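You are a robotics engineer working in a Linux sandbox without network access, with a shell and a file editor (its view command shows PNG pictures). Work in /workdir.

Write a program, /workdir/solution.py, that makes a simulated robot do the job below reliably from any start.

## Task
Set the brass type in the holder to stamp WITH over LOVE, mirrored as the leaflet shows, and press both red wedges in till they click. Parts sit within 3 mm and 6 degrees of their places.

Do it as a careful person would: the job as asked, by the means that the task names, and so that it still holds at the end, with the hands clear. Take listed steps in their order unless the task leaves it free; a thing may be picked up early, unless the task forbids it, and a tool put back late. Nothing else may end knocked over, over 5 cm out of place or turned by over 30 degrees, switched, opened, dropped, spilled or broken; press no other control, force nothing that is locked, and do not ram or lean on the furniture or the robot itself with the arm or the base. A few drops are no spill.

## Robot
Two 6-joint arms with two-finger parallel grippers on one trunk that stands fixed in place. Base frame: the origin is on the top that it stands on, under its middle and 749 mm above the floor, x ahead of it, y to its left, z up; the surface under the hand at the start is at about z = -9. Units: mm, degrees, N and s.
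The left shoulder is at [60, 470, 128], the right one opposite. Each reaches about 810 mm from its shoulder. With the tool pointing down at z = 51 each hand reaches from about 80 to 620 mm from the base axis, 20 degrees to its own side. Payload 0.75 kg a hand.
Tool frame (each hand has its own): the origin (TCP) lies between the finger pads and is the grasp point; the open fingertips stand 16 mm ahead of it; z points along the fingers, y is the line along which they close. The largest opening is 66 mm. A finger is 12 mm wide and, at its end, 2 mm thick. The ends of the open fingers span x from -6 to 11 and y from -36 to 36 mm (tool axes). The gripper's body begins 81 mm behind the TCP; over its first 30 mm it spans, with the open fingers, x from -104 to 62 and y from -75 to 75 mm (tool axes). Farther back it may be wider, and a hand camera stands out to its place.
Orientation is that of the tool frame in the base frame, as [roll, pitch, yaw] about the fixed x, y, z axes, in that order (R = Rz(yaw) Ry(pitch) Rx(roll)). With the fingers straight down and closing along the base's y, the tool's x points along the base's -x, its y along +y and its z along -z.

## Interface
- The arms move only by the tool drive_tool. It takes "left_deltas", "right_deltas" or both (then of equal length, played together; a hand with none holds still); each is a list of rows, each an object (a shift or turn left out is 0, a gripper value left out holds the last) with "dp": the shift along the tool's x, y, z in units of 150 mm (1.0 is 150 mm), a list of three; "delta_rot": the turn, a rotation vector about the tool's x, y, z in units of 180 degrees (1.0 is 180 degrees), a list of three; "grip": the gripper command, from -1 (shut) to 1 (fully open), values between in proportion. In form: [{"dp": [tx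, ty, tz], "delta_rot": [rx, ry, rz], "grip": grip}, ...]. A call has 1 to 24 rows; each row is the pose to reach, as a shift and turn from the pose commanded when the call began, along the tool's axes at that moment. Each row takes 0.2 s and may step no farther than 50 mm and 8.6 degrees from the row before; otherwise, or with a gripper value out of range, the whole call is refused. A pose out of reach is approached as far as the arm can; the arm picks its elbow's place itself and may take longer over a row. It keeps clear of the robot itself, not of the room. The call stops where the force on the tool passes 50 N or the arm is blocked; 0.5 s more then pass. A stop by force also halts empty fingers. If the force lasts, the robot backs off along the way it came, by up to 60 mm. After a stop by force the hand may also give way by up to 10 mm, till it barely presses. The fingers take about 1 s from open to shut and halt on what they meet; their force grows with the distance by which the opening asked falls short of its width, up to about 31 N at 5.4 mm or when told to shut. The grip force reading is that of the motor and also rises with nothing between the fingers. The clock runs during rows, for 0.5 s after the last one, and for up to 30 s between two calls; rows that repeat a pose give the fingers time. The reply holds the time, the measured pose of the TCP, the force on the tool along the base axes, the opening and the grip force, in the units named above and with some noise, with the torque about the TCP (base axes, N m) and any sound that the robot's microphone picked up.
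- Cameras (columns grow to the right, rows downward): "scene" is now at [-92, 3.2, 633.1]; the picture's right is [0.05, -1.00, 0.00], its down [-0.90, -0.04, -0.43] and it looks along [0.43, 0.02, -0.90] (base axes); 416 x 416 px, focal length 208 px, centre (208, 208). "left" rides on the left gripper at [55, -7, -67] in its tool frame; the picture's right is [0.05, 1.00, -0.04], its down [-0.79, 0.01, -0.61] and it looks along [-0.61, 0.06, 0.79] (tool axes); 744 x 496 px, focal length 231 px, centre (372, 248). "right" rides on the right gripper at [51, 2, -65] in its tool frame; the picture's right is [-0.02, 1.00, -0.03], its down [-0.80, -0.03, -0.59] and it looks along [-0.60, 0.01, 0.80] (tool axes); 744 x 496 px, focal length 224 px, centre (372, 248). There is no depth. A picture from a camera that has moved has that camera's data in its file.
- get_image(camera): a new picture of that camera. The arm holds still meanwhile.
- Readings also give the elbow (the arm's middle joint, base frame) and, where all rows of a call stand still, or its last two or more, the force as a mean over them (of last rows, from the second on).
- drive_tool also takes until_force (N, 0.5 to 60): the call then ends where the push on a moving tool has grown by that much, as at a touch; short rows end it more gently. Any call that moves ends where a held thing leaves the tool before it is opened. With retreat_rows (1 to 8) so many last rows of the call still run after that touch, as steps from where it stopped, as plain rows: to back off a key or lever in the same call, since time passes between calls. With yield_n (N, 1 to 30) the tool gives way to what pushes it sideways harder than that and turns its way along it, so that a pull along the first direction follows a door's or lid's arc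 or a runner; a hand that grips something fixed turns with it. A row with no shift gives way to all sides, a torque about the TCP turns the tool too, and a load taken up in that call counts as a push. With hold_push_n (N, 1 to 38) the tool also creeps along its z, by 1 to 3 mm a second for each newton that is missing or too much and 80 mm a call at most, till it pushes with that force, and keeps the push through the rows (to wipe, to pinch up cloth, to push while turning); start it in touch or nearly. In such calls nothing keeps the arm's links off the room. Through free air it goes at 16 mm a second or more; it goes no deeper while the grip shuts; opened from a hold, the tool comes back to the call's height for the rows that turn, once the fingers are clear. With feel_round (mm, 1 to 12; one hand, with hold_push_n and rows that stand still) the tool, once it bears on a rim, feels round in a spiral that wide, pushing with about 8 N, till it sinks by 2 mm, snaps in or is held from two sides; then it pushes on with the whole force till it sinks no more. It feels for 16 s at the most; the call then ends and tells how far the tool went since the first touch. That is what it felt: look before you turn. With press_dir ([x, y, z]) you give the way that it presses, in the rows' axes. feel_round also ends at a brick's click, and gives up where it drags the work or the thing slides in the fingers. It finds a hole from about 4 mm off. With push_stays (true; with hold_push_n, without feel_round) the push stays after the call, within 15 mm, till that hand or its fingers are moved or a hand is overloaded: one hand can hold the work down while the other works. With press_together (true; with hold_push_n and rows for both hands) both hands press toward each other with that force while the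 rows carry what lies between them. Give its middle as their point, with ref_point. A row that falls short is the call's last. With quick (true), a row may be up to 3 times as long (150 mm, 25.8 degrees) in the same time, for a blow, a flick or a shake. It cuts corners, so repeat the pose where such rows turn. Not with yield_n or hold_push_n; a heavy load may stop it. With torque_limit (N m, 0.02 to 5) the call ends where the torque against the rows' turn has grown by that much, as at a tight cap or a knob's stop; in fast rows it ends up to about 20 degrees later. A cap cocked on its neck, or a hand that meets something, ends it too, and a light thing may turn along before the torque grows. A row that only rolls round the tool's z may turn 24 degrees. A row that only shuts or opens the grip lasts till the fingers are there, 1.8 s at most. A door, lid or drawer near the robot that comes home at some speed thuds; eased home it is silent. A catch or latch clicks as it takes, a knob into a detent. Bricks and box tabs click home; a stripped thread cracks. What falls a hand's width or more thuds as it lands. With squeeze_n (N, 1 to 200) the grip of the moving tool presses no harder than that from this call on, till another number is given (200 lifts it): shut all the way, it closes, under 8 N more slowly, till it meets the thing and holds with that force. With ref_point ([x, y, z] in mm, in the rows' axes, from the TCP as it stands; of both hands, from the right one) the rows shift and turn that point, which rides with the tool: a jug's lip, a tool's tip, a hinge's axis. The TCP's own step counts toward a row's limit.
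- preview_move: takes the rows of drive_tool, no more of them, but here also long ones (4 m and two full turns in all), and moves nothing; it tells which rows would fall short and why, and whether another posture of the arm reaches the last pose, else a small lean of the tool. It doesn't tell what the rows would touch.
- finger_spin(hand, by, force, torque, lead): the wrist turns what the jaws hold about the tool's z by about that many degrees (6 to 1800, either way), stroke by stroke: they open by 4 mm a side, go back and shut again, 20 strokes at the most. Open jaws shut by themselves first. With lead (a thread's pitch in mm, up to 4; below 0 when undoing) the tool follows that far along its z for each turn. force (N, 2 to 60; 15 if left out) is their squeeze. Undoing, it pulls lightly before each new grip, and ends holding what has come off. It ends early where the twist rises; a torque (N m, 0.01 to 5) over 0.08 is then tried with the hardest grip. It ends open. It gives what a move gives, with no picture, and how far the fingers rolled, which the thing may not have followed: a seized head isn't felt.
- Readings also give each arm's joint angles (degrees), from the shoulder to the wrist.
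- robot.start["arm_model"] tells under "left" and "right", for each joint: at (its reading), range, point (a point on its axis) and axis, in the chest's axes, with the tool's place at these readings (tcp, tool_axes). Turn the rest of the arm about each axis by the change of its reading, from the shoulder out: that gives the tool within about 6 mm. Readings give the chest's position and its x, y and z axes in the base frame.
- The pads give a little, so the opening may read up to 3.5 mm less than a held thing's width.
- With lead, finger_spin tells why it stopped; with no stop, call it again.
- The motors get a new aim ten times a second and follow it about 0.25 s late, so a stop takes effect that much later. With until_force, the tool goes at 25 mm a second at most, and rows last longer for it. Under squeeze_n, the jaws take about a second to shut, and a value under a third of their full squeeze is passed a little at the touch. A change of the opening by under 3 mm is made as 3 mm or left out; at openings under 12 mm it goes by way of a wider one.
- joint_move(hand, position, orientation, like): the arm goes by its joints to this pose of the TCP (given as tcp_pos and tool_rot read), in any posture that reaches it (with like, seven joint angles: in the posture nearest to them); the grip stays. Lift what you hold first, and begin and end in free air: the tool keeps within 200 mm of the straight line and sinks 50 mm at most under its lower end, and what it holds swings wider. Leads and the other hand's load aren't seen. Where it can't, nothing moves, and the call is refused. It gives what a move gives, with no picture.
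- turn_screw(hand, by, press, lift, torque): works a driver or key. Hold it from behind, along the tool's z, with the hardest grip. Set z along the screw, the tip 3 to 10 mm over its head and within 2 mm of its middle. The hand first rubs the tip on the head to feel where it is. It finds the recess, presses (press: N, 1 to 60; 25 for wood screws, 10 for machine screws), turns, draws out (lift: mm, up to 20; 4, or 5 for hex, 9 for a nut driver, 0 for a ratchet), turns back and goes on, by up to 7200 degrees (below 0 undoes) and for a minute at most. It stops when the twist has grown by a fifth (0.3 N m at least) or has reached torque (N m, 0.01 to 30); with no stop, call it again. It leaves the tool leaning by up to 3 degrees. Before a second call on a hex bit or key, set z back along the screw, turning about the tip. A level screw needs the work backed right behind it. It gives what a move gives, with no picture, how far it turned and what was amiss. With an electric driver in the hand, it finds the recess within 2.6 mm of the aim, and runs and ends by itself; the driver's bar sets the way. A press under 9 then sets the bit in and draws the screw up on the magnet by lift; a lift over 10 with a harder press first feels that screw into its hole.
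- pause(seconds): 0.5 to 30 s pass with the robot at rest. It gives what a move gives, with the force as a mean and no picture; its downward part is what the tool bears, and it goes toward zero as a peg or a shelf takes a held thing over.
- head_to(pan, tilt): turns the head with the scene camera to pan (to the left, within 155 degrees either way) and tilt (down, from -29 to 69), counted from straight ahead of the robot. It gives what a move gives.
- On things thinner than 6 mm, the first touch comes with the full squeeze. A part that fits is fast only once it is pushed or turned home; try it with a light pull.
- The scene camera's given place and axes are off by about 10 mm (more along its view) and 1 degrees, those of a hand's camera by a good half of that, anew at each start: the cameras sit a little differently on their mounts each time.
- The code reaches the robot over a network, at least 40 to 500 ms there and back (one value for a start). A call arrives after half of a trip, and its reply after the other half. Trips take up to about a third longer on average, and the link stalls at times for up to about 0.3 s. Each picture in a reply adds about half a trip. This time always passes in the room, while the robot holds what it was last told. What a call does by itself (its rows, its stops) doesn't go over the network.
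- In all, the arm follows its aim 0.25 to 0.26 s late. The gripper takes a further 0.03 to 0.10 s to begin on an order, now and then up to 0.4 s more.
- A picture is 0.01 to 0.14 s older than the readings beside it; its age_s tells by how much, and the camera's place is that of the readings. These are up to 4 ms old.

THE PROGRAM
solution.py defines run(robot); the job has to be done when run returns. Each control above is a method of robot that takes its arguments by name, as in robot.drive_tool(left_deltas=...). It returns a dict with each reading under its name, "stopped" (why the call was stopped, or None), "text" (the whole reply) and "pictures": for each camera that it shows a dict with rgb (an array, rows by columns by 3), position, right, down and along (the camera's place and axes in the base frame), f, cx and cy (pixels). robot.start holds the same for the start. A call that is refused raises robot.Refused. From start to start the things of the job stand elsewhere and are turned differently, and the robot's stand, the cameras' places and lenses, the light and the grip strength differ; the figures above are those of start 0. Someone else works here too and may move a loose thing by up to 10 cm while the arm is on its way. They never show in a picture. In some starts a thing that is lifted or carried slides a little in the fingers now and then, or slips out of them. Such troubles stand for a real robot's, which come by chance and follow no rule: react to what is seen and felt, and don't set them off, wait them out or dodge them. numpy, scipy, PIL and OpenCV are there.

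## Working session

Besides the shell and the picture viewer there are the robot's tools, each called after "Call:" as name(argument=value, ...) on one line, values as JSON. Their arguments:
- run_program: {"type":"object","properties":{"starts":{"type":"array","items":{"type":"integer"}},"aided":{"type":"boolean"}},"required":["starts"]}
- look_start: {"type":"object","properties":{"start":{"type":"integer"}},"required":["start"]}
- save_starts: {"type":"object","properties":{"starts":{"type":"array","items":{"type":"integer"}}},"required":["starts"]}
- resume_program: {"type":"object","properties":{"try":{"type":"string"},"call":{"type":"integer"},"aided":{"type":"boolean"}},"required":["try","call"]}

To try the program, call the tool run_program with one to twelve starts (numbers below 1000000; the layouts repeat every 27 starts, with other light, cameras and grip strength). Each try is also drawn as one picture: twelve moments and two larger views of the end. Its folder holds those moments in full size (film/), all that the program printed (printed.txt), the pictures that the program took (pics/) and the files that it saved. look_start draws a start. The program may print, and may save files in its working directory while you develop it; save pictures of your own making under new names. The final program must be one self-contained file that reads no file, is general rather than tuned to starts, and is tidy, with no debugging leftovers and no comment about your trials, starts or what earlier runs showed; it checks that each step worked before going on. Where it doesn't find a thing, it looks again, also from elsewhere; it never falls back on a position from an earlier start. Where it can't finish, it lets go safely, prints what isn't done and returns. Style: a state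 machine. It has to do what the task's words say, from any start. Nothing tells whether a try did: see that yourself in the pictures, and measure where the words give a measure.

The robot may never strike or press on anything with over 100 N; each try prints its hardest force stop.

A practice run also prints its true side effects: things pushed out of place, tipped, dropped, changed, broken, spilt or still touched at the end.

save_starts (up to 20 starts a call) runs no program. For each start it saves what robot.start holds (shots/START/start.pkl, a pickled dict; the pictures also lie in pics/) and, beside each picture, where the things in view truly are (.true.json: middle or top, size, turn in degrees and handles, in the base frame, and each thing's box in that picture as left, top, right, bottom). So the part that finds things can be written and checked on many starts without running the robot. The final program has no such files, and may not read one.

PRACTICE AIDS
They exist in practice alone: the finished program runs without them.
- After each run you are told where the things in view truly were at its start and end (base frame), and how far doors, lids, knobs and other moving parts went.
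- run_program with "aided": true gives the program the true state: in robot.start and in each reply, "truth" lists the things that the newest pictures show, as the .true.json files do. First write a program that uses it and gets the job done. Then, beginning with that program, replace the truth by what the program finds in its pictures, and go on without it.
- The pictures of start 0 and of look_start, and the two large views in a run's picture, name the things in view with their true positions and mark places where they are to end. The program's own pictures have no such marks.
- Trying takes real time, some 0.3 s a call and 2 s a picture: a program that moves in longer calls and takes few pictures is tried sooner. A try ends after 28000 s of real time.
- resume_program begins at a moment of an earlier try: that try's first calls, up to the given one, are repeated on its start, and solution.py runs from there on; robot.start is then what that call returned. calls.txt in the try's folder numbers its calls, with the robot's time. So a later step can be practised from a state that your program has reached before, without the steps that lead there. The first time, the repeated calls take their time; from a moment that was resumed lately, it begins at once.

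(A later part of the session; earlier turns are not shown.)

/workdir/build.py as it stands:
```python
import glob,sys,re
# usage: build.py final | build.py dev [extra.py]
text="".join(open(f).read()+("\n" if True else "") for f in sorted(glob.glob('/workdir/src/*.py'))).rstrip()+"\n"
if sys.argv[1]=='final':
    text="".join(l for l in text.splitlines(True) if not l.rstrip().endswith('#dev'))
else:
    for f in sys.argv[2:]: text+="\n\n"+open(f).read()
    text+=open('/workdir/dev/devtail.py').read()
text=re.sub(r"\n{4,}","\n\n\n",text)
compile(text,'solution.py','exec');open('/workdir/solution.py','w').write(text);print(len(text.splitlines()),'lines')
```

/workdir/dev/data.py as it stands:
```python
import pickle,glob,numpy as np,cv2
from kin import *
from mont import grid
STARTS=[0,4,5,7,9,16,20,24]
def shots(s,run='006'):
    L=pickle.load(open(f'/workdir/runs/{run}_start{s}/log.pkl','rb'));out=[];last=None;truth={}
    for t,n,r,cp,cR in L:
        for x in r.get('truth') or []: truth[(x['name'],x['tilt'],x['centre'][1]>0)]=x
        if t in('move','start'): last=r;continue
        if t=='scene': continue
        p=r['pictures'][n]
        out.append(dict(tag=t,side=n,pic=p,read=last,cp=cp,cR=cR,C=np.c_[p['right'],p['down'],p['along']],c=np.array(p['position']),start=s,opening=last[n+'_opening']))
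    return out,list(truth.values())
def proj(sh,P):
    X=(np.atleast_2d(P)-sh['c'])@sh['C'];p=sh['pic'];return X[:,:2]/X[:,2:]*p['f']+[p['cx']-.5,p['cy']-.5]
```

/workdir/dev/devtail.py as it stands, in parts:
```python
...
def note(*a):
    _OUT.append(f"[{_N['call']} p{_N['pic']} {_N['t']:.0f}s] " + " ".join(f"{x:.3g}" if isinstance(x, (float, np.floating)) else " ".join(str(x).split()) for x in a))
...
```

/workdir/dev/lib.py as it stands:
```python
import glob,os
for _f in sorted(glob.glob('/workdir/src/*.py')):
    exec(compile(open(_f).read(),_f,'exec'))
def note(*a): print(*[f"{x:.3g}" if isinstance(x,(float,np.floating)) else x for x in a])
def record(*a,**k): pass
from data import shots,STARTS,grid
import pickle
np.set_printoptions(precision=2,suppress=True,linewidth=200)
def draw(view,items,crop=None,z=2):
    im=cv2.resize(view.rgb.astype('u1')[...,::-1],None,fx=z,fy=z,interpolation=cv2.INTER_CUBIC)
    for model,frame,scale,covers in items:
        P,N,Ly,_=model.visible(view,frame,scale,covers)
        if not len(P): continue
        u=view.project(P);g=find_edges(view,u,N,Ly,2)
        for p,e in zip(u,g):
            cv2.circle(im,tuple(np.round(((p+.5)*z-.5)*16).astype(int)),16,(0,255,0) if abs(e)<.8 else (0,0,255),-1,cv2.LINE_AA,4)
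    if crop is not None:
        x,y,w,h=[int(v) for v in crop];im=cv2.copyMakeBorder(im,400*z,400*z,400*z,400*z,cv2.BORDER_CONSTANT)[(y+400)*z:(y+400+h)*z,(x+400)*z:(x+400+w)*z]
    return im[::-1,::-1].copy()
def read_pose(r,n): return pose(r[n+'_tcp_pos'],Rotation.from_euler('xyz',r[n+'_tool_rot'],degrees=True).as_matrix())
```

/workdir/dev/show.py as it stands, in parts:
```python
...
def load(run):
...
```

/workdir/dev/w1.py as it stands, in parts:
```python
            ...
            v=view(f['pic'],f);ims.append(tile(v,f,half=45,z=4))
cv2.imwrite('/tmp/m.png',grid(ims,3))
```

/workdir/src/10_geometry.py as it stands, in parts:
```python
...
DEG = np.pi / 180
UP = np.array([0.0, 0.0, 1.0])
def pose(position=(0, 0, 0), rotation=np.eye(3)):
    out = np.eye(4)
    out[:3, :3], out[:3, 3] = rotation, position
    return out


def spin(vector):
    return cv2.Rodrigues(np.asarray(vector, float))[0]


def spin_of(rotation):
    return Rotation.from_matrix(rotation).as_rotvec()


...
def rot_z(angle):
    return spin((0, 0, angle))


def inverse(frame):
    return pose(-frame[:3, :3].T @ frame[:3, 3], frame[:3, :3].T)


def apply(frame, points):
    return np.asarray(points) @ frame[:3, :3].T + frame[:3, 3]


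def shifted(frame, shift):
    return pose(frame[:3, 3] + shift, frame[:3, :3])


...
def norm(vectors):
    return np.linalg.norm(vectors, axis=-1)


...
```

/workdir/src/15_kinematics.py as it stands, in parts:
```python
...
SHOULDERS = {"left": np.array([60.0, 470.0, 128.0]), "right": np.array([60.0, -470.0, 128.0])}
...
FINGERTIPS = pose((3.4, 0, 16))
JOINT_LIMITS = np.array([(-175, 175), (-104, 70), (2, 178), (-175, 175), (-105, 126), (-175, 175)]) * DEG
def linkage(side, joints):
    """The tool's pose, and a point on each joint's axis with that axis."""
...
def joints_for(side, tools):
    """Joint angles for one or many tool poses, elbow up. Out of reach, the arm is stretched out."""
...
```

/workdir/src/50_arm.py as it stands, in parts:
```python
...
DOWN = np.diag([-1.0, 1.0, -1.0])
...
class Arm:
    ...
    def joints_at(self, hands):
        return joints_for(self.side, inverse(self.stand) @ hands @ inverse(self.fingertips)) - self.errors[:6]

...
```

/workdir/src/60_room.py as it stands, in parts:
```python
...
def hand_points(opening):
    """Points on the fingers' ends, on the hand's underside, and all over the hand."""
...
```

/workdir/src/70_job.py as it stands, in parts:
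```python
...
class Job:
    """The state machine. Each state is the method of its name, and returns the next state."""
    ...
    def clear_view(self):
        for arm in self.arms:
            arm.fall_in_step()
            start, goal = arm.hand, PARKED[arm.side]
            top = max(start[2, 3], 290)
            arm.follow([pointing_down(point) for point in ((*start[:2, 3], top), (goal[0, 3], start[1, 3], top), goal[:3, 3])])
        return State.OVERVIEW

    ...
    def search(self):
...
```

```bash
cd /workdir/dev && python3 - <<'E'
from show import *
L,view=load('016_start4')
for m in L:
    if m['kind']=='move' and m['call'] in (64,113,122):
        print(m['call'],m['side'],'before',m['before']/DEG,'\n order',m['orders'][-1]/DEG,'\n joints',m['joints']/DEG)
    if m['kind']=='call' and m['call'] in (64,113):
        print(m['reply']['text'])
E
```

```text
time: 152.4
left_tcp_pos: [293.6, 451.4, 287.6]
left_tool_rot: [177.8, 2.3, -179.9]
left_force: [0.9, -2.1, -3.5]
left_torque: [0.09, -0.05, -0.01]
left_opening: 65.9
left_gripper_force: 0.0
left_joint angles: [6.6, -23.8, 0.0, 102.2, -2.5, 99.7, 6.3]
left_elbow: [-5.8, 478.0, 427.1]
right_tcp_pos: [357.1, -249.5, 65.5]
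right_tool_rot: [-179.1, -4.5, -158.4]
right_force: [-0.2, -0.6, 3.5]
right_torque: [-0.23, 0.28, 0.02]
right_opening: 65.9
right_gripper_force: 0.0
right_joint angles: [36.4, 12.4, 0.0, 106.1, 0.4, 66.1, 14.6]
right_elbow: [159.1, -397.3, 408.1]
right joints allow a turn about the tool's z of: [160.0, -190.0]
chest position: [0.1, -0.0, 128.0]
chest axes: [[1.0, 0.0, 0.0], [0.0, 1.0, 0.0], [0.0, 0.0, 1.0]]
head pan, tilt: [0.1, 62.0]
64 right before [  5.74 -23.42 101.96  -1.12 101.56   5.01] 
 order [ 36.43  12.78 105.34   0.51  65.94  14.51] 
 joints [ 36.43  12.4  106.21   0.31  65.97  14.66]
time: 234.7
left_tcp_pos: [184.6, 360.2, 80.0]
left_tool_rot: [179.0, 20.8, 65.8]
left_force: [0.7, 1.2, 6.9]
left_torque: [0.15, 0.28, -0.17]
left_opening: 65.9
left_gripper_force: 0.0
left_joint angles: [16.2, -31.0, 0.0, 150.8, 23.1, 64.1, -108.8]
left_elbow: [-39.0, 499.0, 416.1]
left hand out of reach, approached as far as the arm can: row 10 (row 10: the arm would meet the robot's body; short by 11.0 mm and 4.0 degrees)
right_tcp_pos: [288.7, -452.4, 287.4]
right_tool_rot: [-179.0, 0.3, -179.4]
right_force: [-1.0, 1.0, -7.4]
right_torque: [0.03, -0.37, -0.03]
right_opening: 65.9
right_gripper_force: 0.2
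right_joint angles: [5.4, -23.5, 0.0, 102.0, -1.1, 101.4, 4.5]
right_elbow: [-5.0, -476.0, 427.0]
left joints allow a turn about the tool's z of: [0.0, -130.0]
chest position: [0.1, -0.0, 128.0]
chest axes: [[1.0, 0.0, 0.0], [0.0, 1.0, 0.0], [0.0, 0.0, 1.0]]
head pan, tilt: [0.1, 62.0]
113 left before [ -6.64 -23.82 102.19   2.49  99.6   -6.33] 
 order [-18.72 -27.41 153.3  -25.43  60.94 115.91] 
 joints [-16.19 -31.03 150.83 -23.17  64.11 108.77]
122 left before [-40.36  -6.7  135.24 -11.93  71.38 151.28] 
 order [-40.51  -9.89 132.87 -11.66  75.36 150.2 ] 
 joints [-40.36  -9.01 133.92 -11.89  74.94 150.71]
```

View /workdir/runs/016_start4/film/11_259s.png

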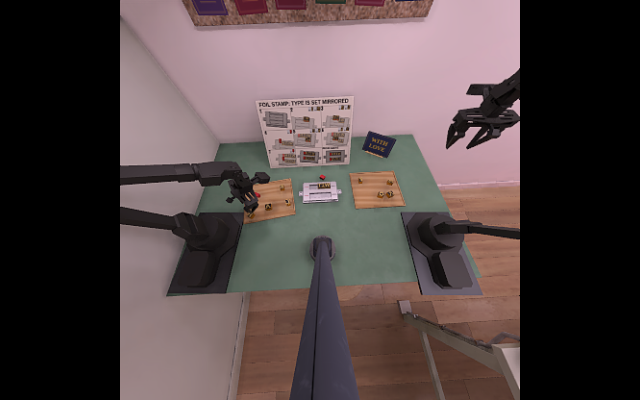

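```bash
cd /workdir && cat dev/x_press.py | head -20; cat > dev/x_guard.py <<'E'
def run(robot):
    job = Job(robot)
    job.clear_view()
    rng = np.random.default_rng(0)
    out = []
    for n in range(700):
        arm = job.arms[n % 2]
        sign = 1 if arm.side == "left" else -1
        while True:
            r, a = rng.uniform(110, 290), rng.uniform(-105, 10) * DEG * sign
            spot = SHOULDERS[arm.side][:2] + r * np.array([np.cos(a), np.sin(a)])
            if n % 7 == 0:
                r, a = rng.uniform(60, 170), rng.uniform(-10, 100) * DEG * sign
                spot = r * np.array([np.cos(a), np.sin(a)])
            turn = spin(rot_z(rng.uniform(0, 7))[:, 0] * rng.uniform(0, 35) * DEG) @ rot_z(rng.uniform(0, 7)) @ DOWN
            hands = np.array([pose((*spot, z), turn) for z in range(250, -1, -25)])
            q = arm.joints_at(hands)
            if np.all((q > JOINT_LIMITS[:, 0] + 3 * DEG) & (q < JOINT_LIMITS[:, 1] - 3 * DEG)) and q[:, 4].min() > 15 * DEG:
                break
        way = [linkage(arm.side, arm.order + (q[0] - arm.order) * s)[0] for s in (0.25, 0.5, 0.75)]
        steps = inverse(linkage(arm.side, arm.order)[0]) @ np.array(way + list(hands @ inverse(FINGERTIPS)))
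        rows = [{"dp": (s[:3, 3] / 150).tolist(), "delta_rot": (spin_of(s[:3, :3]) / np.pi).tolist()} for s in steps]
        try:
            out.append((arm.side, hands, robot.preview_move(**{f"{arm.side}_deltas": rows})["text"]))
        except robot.Refused as e:
            note("refused", e)
    import pickle
    pickle.dump(out, open("guard.pkl", "wb"))
E
python3 build.py dev dev/x_guard.py
```

```text
def run(robot):
    job = Job(robot)
    job.clear_view(); job.overview(); assert job.room.overview.holder[0] < 400; job.calibrate()
    cal = job.calibration; assert len(cal.sightings) > 5; arm = job.arms[0]
    for slot, mode in ((job.slots[4], "hold"), (job.slots[9], "own")):
        job.slot = slot
        def hand(holder, up): return pointing_down(apply(job.goal(holder), UP * (WEDGE_HEIGHT * cal.scale + up)), yaw_of(cal.holder) + np.pi / 2)
        job.travel(arm, hand(cal.holder, 25), grip=0)
        holder = cal.sight_holder(arm, arm.look()); assert holder is not None
        arm.go(hand(holder, 5)); arm.look()
        def rep(tag): note(tag, (inverse(hand(holder, 0)) @ arm.hand)[:3, 3], arm.reply["left_force"], arm.reply["left_opening"], arm.reply["text"].split("head pan")[1][20:])
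        rep("above")
        if mode == "hold":
            for f in (3, 8, 14, 20, 26, 32):
                arm.send([arm.order] * 10, hold_push_n=f); rep(f"push {f}")
            arm.look()
            arm.order = arm.joints; arm.go(shifted(arm.hand, 30 * UP), touching=True); rep("lifted"); arm.in_step = False
        else:
            arm.go(hand(holder, 0), touching=True); rep("touch")
            base = arm.order.copy(); J = jacobian(arm.side, arm.joints)
1809 lines
```

Call:
run_program(starts=[4], aided=true)

```text
start 4: the program ran to its end; ended at 129 s after 704 calls; force stops 0; side effects: none; picture: runs/017_start4/film.png
truly, at the start (base frame, mm): letter w type middle [260.0, 260.0, 9.0], turned 56.0 degrees; letter i type middle [349.0, -247.0, 9.0], turned 72.0 degrees; letter t type middle [251.0, -204.0, 9.0], turned 76.0 degrees; letter h type middle [149.0, 327.0, 9.0], turned -121.0 degrees; letter l type middle [213.0, 163.0, 9.0], turned -73.0 degrees; letter o type middle [252.0, -281.0, 9.0], turned 161.0 degrees; letter v type middle [256.0, -327.0, 9.0], turned 112.0 degrees; letter e type middle [324.0, -341.0, 9.0], turned -13.0 degrees; locking wedge middle [366.0, -2.0, 0.0], turned -34.0 degrees; locking wedge middle [254.0, 319.0, 8.0], turned 156.0 degrees; letter n type middle [296.0, 201.0, 9.0], turned -78.0 degrees; letter f type middle [338.0, -194.0, 8.0], turned -86.0 degrees; type setting leaflet middle [542.0, 73.0, 129.0], turned -87.0 degrees; wooden type tray middle [296.0, -269.0, -3.0], turned -86.0 degrees; wooden type tray middle [236.0, 262.0, -3.0], turned -78.0 degrees; letter a type middle [190.0, 252.0, 9.0], turned -78.0 degrees
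truly, at the end (base frame, mm): letter w type middle [260.0, 260.0, 9.0], turned 56.0 degrees; letter i type middle [349.0, -247.0, 9.0], turned 72.0 degrees; letter t type middle [251.0, -204.0, 9.0], turned 76.0 degrees; letter h type middle [149.0, 327.0, 9.0], turned -121.0 degrees; letter l type middle [213.0, 163.0, 9.0], turned -73.0 degrees; letter o type middle [252.0, -281.0, 9.0], turned 161.0 degrees; letter v type middle [256.0, -327.0, 9.0], turned 112.0 degrees; letter e type middle [324.0, -341.0, 9.0], turned -13.0 degrees; locking wedge middle [366.0, -2.0, 0.0], turned -34.0 degrees; locking wedge middle [254.0, 319.0, 8.0], turned 156.0 degrees; wooden type tray middle [296.0, -269.0, -3.0], turned -86.0 degrees; wooden type tray middle [236.0, 262.0, -3.0], turned -78.0 degrees; letter a type middle [190.0, 252.0, 9.0], turned -78.0 degrees; letter n type middle [296.0, 201.0, 9.0], turned -78.0 degrees; letter f type middle [338.0, -194.0, 8.0], turned -86.0 degrees; framed proof middle [556.0, -312.0, 43.0], turned -117.0 degrees
[704 p0 11s] cpu 1.5
```

```bash
cd /workdir/dev && cat > g1.py <<'E'
from lib import *
import collections
O=pickle.load(open('/workdir/runs/017_start4/guard.pkl','rb'))
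print(len(O))
c=collections.Counter(re.sub(r'[-\d.]+','#',t)[:150] for _,_,t in O)
for k,v in c.most_common(6): print(v,k)
print([t for _,_,t in O if 'body' in t][0])
E
python3 g1.py
```

```text
700
417 every row is in reach
38 right hand would fall short: row #, #, #, # (row #: the arm would meet the robot's body; short by # mm and # degrees; no clear posture reaches the las
34 left hand would fall short: row #, #, #, # (row #: the arm would meet the robot's body; short by # mm and # degrees; no clear posture reaches the last
29 left hand would fall short: row #, #, #, #, #, #, #, #, #, #, # (row #: joint # at its end (# is at the shoulder); short by # mm and # degrees; anothe
24 left hand would fall short: row #, #, # (row #: the arm would meet the robot's body; short by # mm and # degrees; no clear posture reaches the last po
21 right hand would fall short: row #, #, # (row #: the arm would meet the robot's body; short by # mm and # degrees; no clear posture reaches the last p
right hand would fall short: row 11, 12, 13, 14 (row 11: the arm would meet the robot's body; short by 15.0 mm and 0.0 degrees; no clear posture reaches the last pose from here)
```

```bash
cd /workdir/dev && cat > g1.py <<'E'
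from lib import *
import collections
O=pickle.load(open('/workdir/runs/017_start4/guard.pkl','rb'))
c=collections.Counter((s,re.search(r'\(row \d+: ([^;]*);',t).group(1)) for s,_,t in O if '(row' in t);print(c)
free=[];hit=[]
for s,hands,t in O:
    m=re.search(r'\(row (\d+): ([^;]*); short by ([\d.]+) mm and ([\d.]+)',t)
    sg=np.array([1,1 if s=='left' else -1,1])
    if not m: free+=[(s,h) for h in hands[4:]];continue
    if 'body' not in m.group(2):
        if 'joint' in m.group(2) and len(free)%9==0: print(s,m.groups(),joints_for(s,hands[0]@inverse(FINGERTIPS))/DEG)
        continue
    k=int(m.group(1))-4
    if k<1 or float(m.group(4))>1 or float(m.group(3))>25: continue
    free+=[(s,h) for h in hands[4:k]];hit.append((s,shifted(hands[k],UP*float(m.group(3)))))
print(len(free),len(hit))
pickle.dump((free,hit),open('guard.pkl','wb'))
W=hand_points(66)[2]
# plot: for free poses all points (grey); for hit poses nearest point
im=np.full((700,1400,3),255,'u1')
def px(P,s):
    d=P-SHOULDERS[s]*(1,1,0);r=norm(d[:,:2]);return np.c_[r*2.5,650-P[:,2]*2].astype(int),np.c_[700+norm(P[:,:2])*2.5,650-P[:,2]*2].astype(int)
for s,h in free+hit:
    P=apply(h,W)
    for U in px(P,s):
        for u in U:
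            if (U is not None) and (u[0]<700 or norm(h[:2,3])<200): cv2.circle(im,tuple(u),1,(150,150,150),-1)
for x in range(0,280,50):
    for o in (0,700): cv2.line(im,(o+int(x*2.5),0),(o+int(x*2.5),700),(255,0,0));cv2.putText(im,str(x),(o+int(x*2.5),690),0,.5,(0,0,0))
for z in range(0,320,50): cv2.line(im,(0,650-2*z),(1400,650-2*z),(255,0,0));cv2.putText(im,str(z),(2,648-2*z),0,.5,(0,0,0))
cv2.imwrite('/tmp/m.png',im)
E
python3 g1.py
```

```text
Counter({('right', "the arm would meet the robot's body"): 108, ('left', "the arm would meet the robot's body"): 91, ('left', 'joint 6 at its end (1 is at the shoulder)'): 49, ('right', 'joint 6 at its end (1 is at the shoulder)'): 34, ('left', 'joint 5, 6 at its end (1 is at the shoulder)'): 1})
left ('4', 'joint 6 at its end (1 is at the shoulder)', '24.0', '100.0') [-131.    -33.02  119.53   30.72  105.27   57.53]
left ('4', 'joint 6 at its end (1 is at the shoulder)', '9.0', '61.0') [-111.59  -36.45  121.04   26.52  113.96  118.27]
left ('4', 'joint 6 at its end (1 is at the shoulder)', '33.0', '68.0') [-70.72  12.65  72.41 -32.39  92.16 119.9 ]
left ('3', 'joint 6 at its end (1 is at the shoulder)', '28.0', '59.0') [-78.49  21.16  53.83   3.71  99.7  163.81]
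left ('4', 'joint 6 at its end (1 is at the shoulder)', '5.0', '26.0') [-52.64 -26.81 109.91   2.62 112.16 158.4 ]
left ('4', 'joint 6 at its end (1 is at the shoulder)', '2.0', '19.0') [-20.42 -19.24 102.57   0.16  96.44 164.83]
right ('3', 'joint 6 at its end (1 is at the shoulder)', '17.0', '70.0') [ 103.39  -43.35  118.64   -8.48  106.43 -144.17]
left ('3', 'joint 6 at its end (1 is at the shoulder)', '33.0', '67.0') [-99.18  -3.73  89.18   0.51  77.26 146.45]
left ('4', 'joint 6 at its end (1 is at the shoulder)', '25.0', '76.0') [-112.94  -31.76  116.84   24.68   82.82   80.2 ]
right ('4', 'joint 6 at its end (1 is at the shoulder)', '23.0', '103.0') [123.92 -28.47 114.47 -14.35 117.31 -76.51]
left ('4', 'joint 6 at its end (1 is at the shoulder)', '5.0', '29.0') [-70.3  -31.39 112.36   9.85 102.35 152.83]
right ('4', 'joint 6 at its end (1 is at the shoulder)', '9.0', '37.0') [  59.5   -19.29  102.73   -3.52   98.93 -146.61]
3686 187
```

View /tmp/m.png

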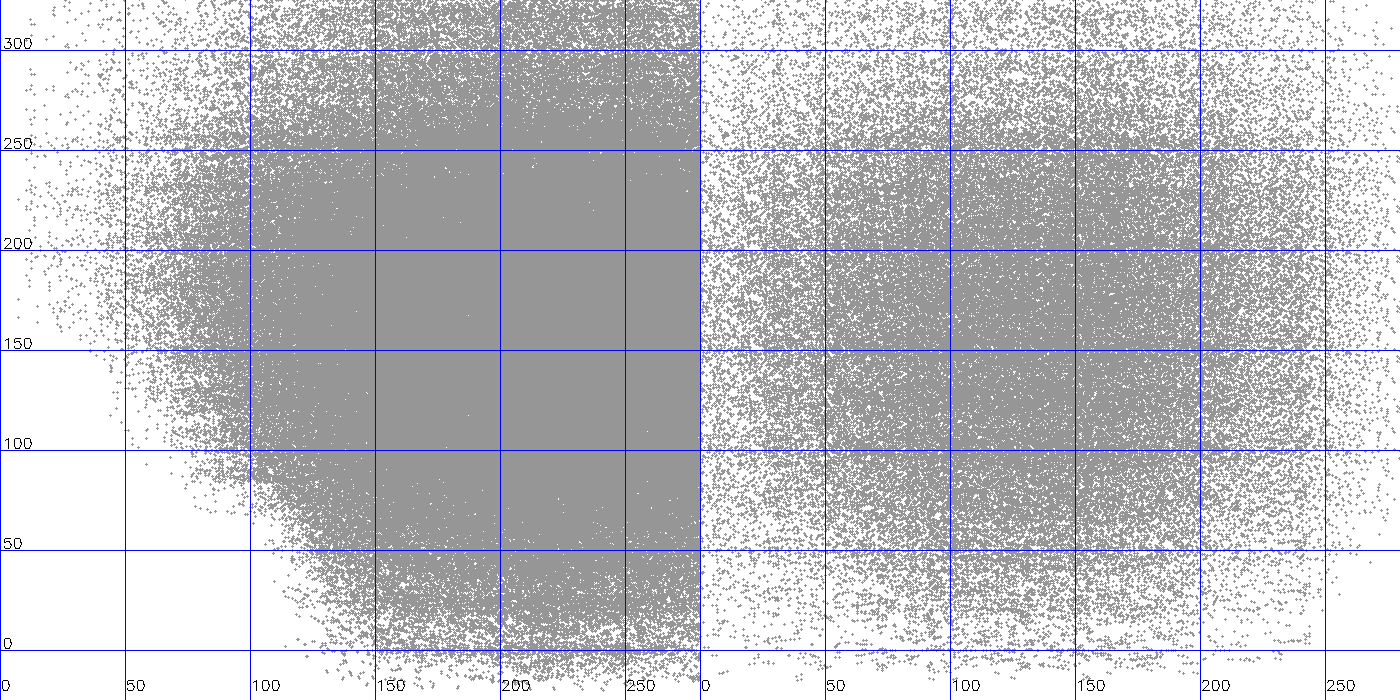

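```bash
cd /workdir/dev && cat > g2.py <<'E'
from lib import *
free,hit=pickle.load(open('guard.pkl','rb'))
im=np.full((1000,1100,3),255,'u1')
def px(p,s): return int((520-abs(p[1]))*3),int(880-p[0]*2.6)
for s,h in free:
    if h[2,3]<1: cv2.circle(im,px(h[:3,3],s),3,(0,180,0),-1)
for s,h in hit:
    cv2.circle(im,px(h[:3,3],s),2,(0,0,255),-1);cv2.putText(im,f"{h[2,3]:.0f}",px(h[:3,3],s),0,.4,(0,0,200))
for x in range(0,350,50): cv2.line(im,px((x,520),0),px((x,150),0),(255,200,200));cv2.putText(im,str(x),px((x,520),0),0,.5,(0,0,0))
for y in range(150,520,50): cv2.line(im,px((-30,y),0),px((340,y),0),(255,200,200));cv2.putText(im,str(y),px((-40,y),0),0,.5,(0,0,0))
cv2.imwrite('/tmp/m.png',im)
E
python3 g2.py
```

```text
(no output)
```

View /tmp/m.png

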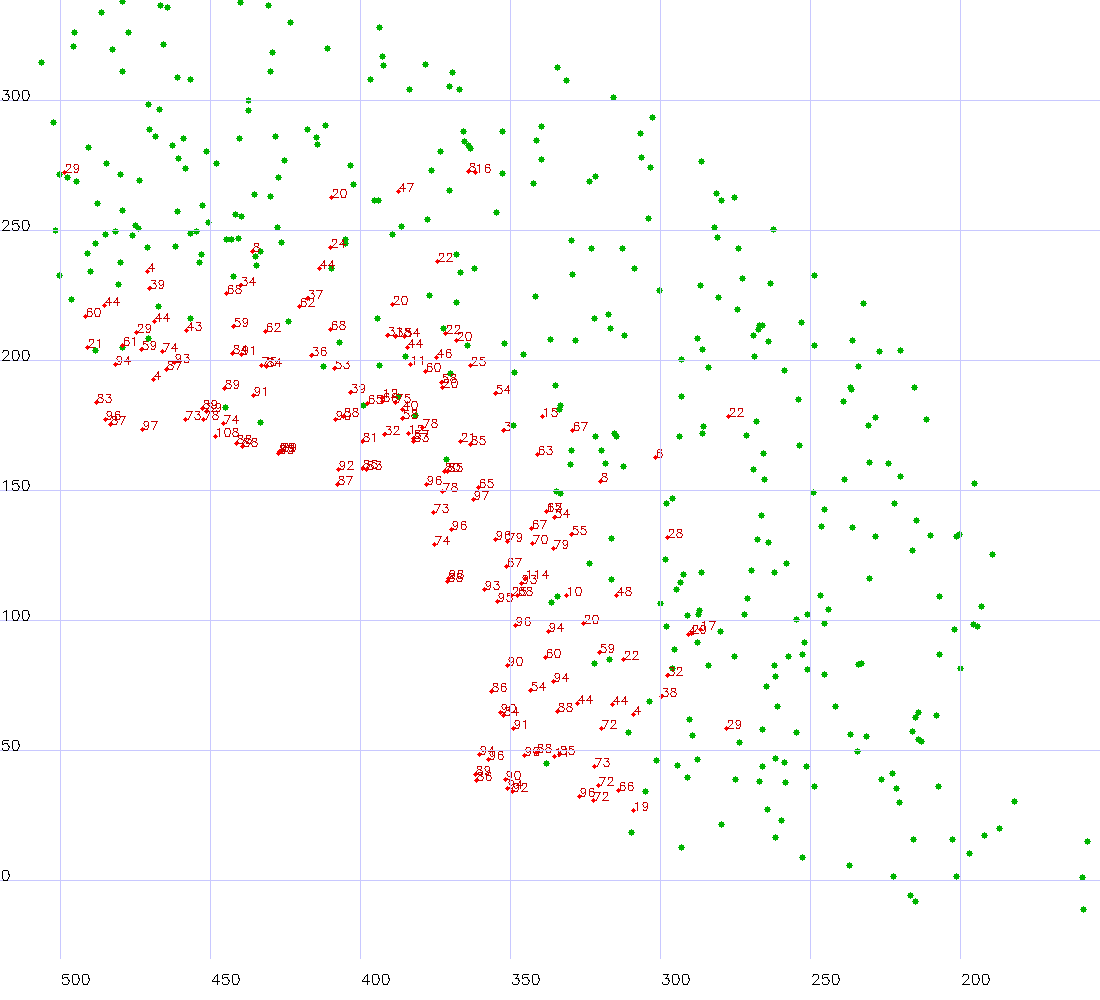

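```bash
cd /workdir/dev && cat > g3.py <<'E'
from lib import *
from scipy.optimize import least_squares
free,hit=pickle.load(open('guard.pkl','rb'))
def prep(S): return np.array([shifted(h,-SHOULDERS[s]*(1,1,0)) for s,h in S]),np.array([joints_for(s,h@inverse(FINGERTIPS)) for s,h in S])/DEG
F,QF=prep(free);H,QH=prep(hit)
print('j2 hit pct',np.percentile(QH[:,2],[0,5,25,50,75,95,100]),'free',np.percentile(QF[:,2],[50,90,99,100]))
def dist(Hs,p):
    pts=p[2:].reshape(-1,4)
    P=pts[:,:3]@Hs[:,:3,:3].transpose(0,2,1)+Hs[:,None,:3,3]
    return (np.hypot((norm(P[...,:2])-p[1]).clip(0),(P[...,2]-p[0]).clip(0))-pts[:,3])
for init in ([0,0,-20,100],[0,0,-20,100,0,0,-100,110],[0,0,-20,100,0,0,-100,110,-70,0,-130,100],[0,0,-20,100,0,0,-100,110,-70,0,-130,100,50,0,-90,80,0,60,-100,80,0,-60,-100,80]):
    r=least_squares(lambda p:np.r_[dist(H,p).min(1),dist(F,p).min(1).clip(max=0)],np.r_[60,10,init],loss='soft_l1')
    d=dist(H,r.x);print(r.x.round(0),'rms',d.min(1).std(),np.percentile(d.min(1),[0,5,95,100]),np.bincount(d.argmin(1)),dist(F,r.x).min())
E
python3 g3.py
```

```text
j2 hit pct [ 78.2  100.7  146.16 150.07 154.96 161.37 166.79] free [135.1  149.07 157.52 163.59]
[ 95.  97. -10.   1. -64.  63.] rms 77.86788354305193 [-36.81 -13.02 261.52 300.32] [187] -21.727103754881853
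[ 108.  123.  -10.   -0.  -50.   30.   11.   39. -609.  447.] rms 56.7577980068862 [-30.23 -10.99 172.69 276.03] [163  24] -46.20548111478632
[ 171.  429.   64.  -11.   16.   -0.   26.   13. -444.  178.  -41.   21. -119.   -0.] rms 3.088889820131435e-07 [0. 0. 0. 0.] [186   0   1] 1.249028644435755e-25
[  71.   77.    3.    2.  -14.   49.   -5.   19. -150.  109.  -63.    8. -150.   85.  260.  191. -328.  189.   -3.   36.  -38.   58.   -4.  -35.  -50.   65.] rms 58.59504797354048 [-43.08  -7.49 198.37 274.57] [23 17 10 10 61 66] -26.68858929790045
```

```bash
cd /workdir/dev && sed -i 's/^F,QF=prep.*/mast=[(s,h) for s,h in hit if norm(h[:2,3])<180];print(len(mast),[h[:3,3].round().tolist() for s,h in mast]);hit=[(s,h) for s,h in hit if norm(h[:2,3])>180]\nF,QF=prep(free);H,QH=prep(hit)/' g3.py && python3 g3.py
```

```text
19 [[-0.0, -104.0, 160.0], [55.0, 26.0, 86.0], [65.0, -54.0, 33.0], [97.0, 64.0, 38.0], [66.0, -38.0, 132.0], [2.0, 81.0, 54.0], [14.0, 97.0, 17.0], [31.0, -81.0, 39.0], [65.0, -51.0, 19.0], [44.0, 55.0, 82.0], [9.0, -75.0, 172.0], [-13.0, 91.0, 39.0], [59.0, -45.0, 36.0], [61.0, 35.0, 90.0], [36.0, -92.0, 90.0], [16.0, -65.0, 99.0], [53.0, -39.0, 91.0], [-3.0, 112.0, 37.0], [95.0, 16.0, 36.0]]
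j2 hit pct [135.69 142.71 147.49 151.17 155.45 162.27 166.79] free [135.1  149.07 157.52 163.59]
[ 99. 100. -10.   1. -63.  58.] rms 12.210982444318079 [-36.9  -12.35  23.67  54.93] [168] -22.270889707400187
[ 107.  118.  -10.   -1.  -51.   34.  -16.    1. -153.   64.] rms 9.11908093997965 [-33.18  -9.21  18.25  29.34] [137  31] -23.44519523648077
[ 109.  121.  -10.   -2.  -50.   31.  -12.    6. -143.   54.  -93.   -6. -146.   14.] rms 8.997394401126677 [-30.83  -9.08  19.09  26.65] [136  28   4] -22.862209044755176
[  76.   80.    8.   12.  -21.   46.   20.   -2. -139.   73.  -50.    5. -154.   89.   13.   31. -117.   67.   -5.   36.  -44.   56.   -5.  -32.  -49.   61.] rms 6.001863796079894 [-14.13  -7.23  11.55  25.39] [27  4 10 10 50 67] -12.948638390984819
```

```bash
cd /workdir && sed -n 348,376p runs/016_start3/notes.txt | cut -c1-220; cd dev; python3 show.py 016_start3 f102 f103 f104 102 103 104
```

```text
[271 p96 543s] STATE INSPECT
[272 p96 544s] sync right [-0. 1.4 0.78 0.04 -0.35 -0.02] None
[276 p97 556s] found wedge 0.932 [214.04 97.36 2.36] -6.4 [ 0.15 -0.99 0.05] -77.2
[276 p97 556s] plan wedge right costs 1.29 1.99 0 grasp z [ 0.64 -0. -0.77] to [322.9 57.64 8.52] [0. 0. 1.]
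[276 p97 556s] STATE PICK
[277 p97 562s] path right 0.341 269
[280 p98 572s] track 0.991 [ 0.41 0.11 -0.29 3.04 0.68 -0.19] ground -6.92
[282 p99 574s] track 0.993 [-0.04 -0.64 0.54 0.32 0.05 0.07] ground -6.5
[284 p100 577s] track 0.982 [-0.15 -0.01 -0.12 -0.02 0.05 -0.09] ground -6.62
[284 p100 577s] at grasp [-1. -0.78 -0.89 0.48 -0.03 -0.21] 34.8
[285 p100 579s] closed 24.3 25.4 23
[287 p101 581s] in hand wedge 0.908 [-0.2 -0. -0.2 0.1 -0. 0.3] 0.91 [-0.2 0. -0.4 -0. -0.1 0.2]
[287 p101 581s] STATE INSERT
[287 p101 581s] path right 0.854 118
[290 p102 593s] in hand wedge 0.906 [ 0.2 0. -0. -0.4 0.4 -0. ] 0.924 [ 2.2 0. 2.2 -0.5 8.2 0.1]
[290 p102 593s] holder 0.764 189 [1.38 1.21 1.15] [ 0.06 -0.19 -0.12]
[290 p102 593s] calibration right [349.64 15.88 5.4 ] -86.9 1.02 [-0.1 -0.06 -0.07 0.06 -0.1 -0.01]
[290 p102 593s] over slot [-0.91 -0.17 36.96 0.56 0.59 -0.31]
[292 p103 595s] in hand wedge 0.882 [-0. 0.1 0. -0.1 0. -0.1] 0.895 [ 2.4 0.1 2.5 -0.3 9.6 -0.1]
[292 p103 595s] holder 0.733 178 [1.18 1.16 1.13] [ 0.1 0.18 -0.29]
[292 p103 595s] calibration right [349.6 15.88 5.27] -86.9 1.02 [ 0.14 -0.08 -0.26 0.08 -0.09 0.02]
[292 p103 595s] over slot [-0.31 -0.62 28.04 0.1 0.13 0.09]
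[294 p104 598s] in hand wedge 0.845 [ 0.1 0.1 0.1 -0.3 0.3 -0. ] 0.87 [ 2.4 0.1 2.4 -0.4 9.2 0. ]
[294 p104 598s] holder 0.803 138 [1.16 1.15 1.13] [ 0.28 0.13 -0.1 ]
[294 p104 598s] calibration right [349.62 15.87 5.25] -86.9 1.02 [ 0.1 -0.19 -0.08 0.03 -0.04 0.01]
[294 p104 598s] over slot [ 0.14 0.76 14. 0.51 0.34 -0.17]
[295 p104 601s] SETBACK the wedge caught on something on its way in
[295 p104 601s] STATE RECOVER
[296 p104 603s] STATE PUT_DOWN
```

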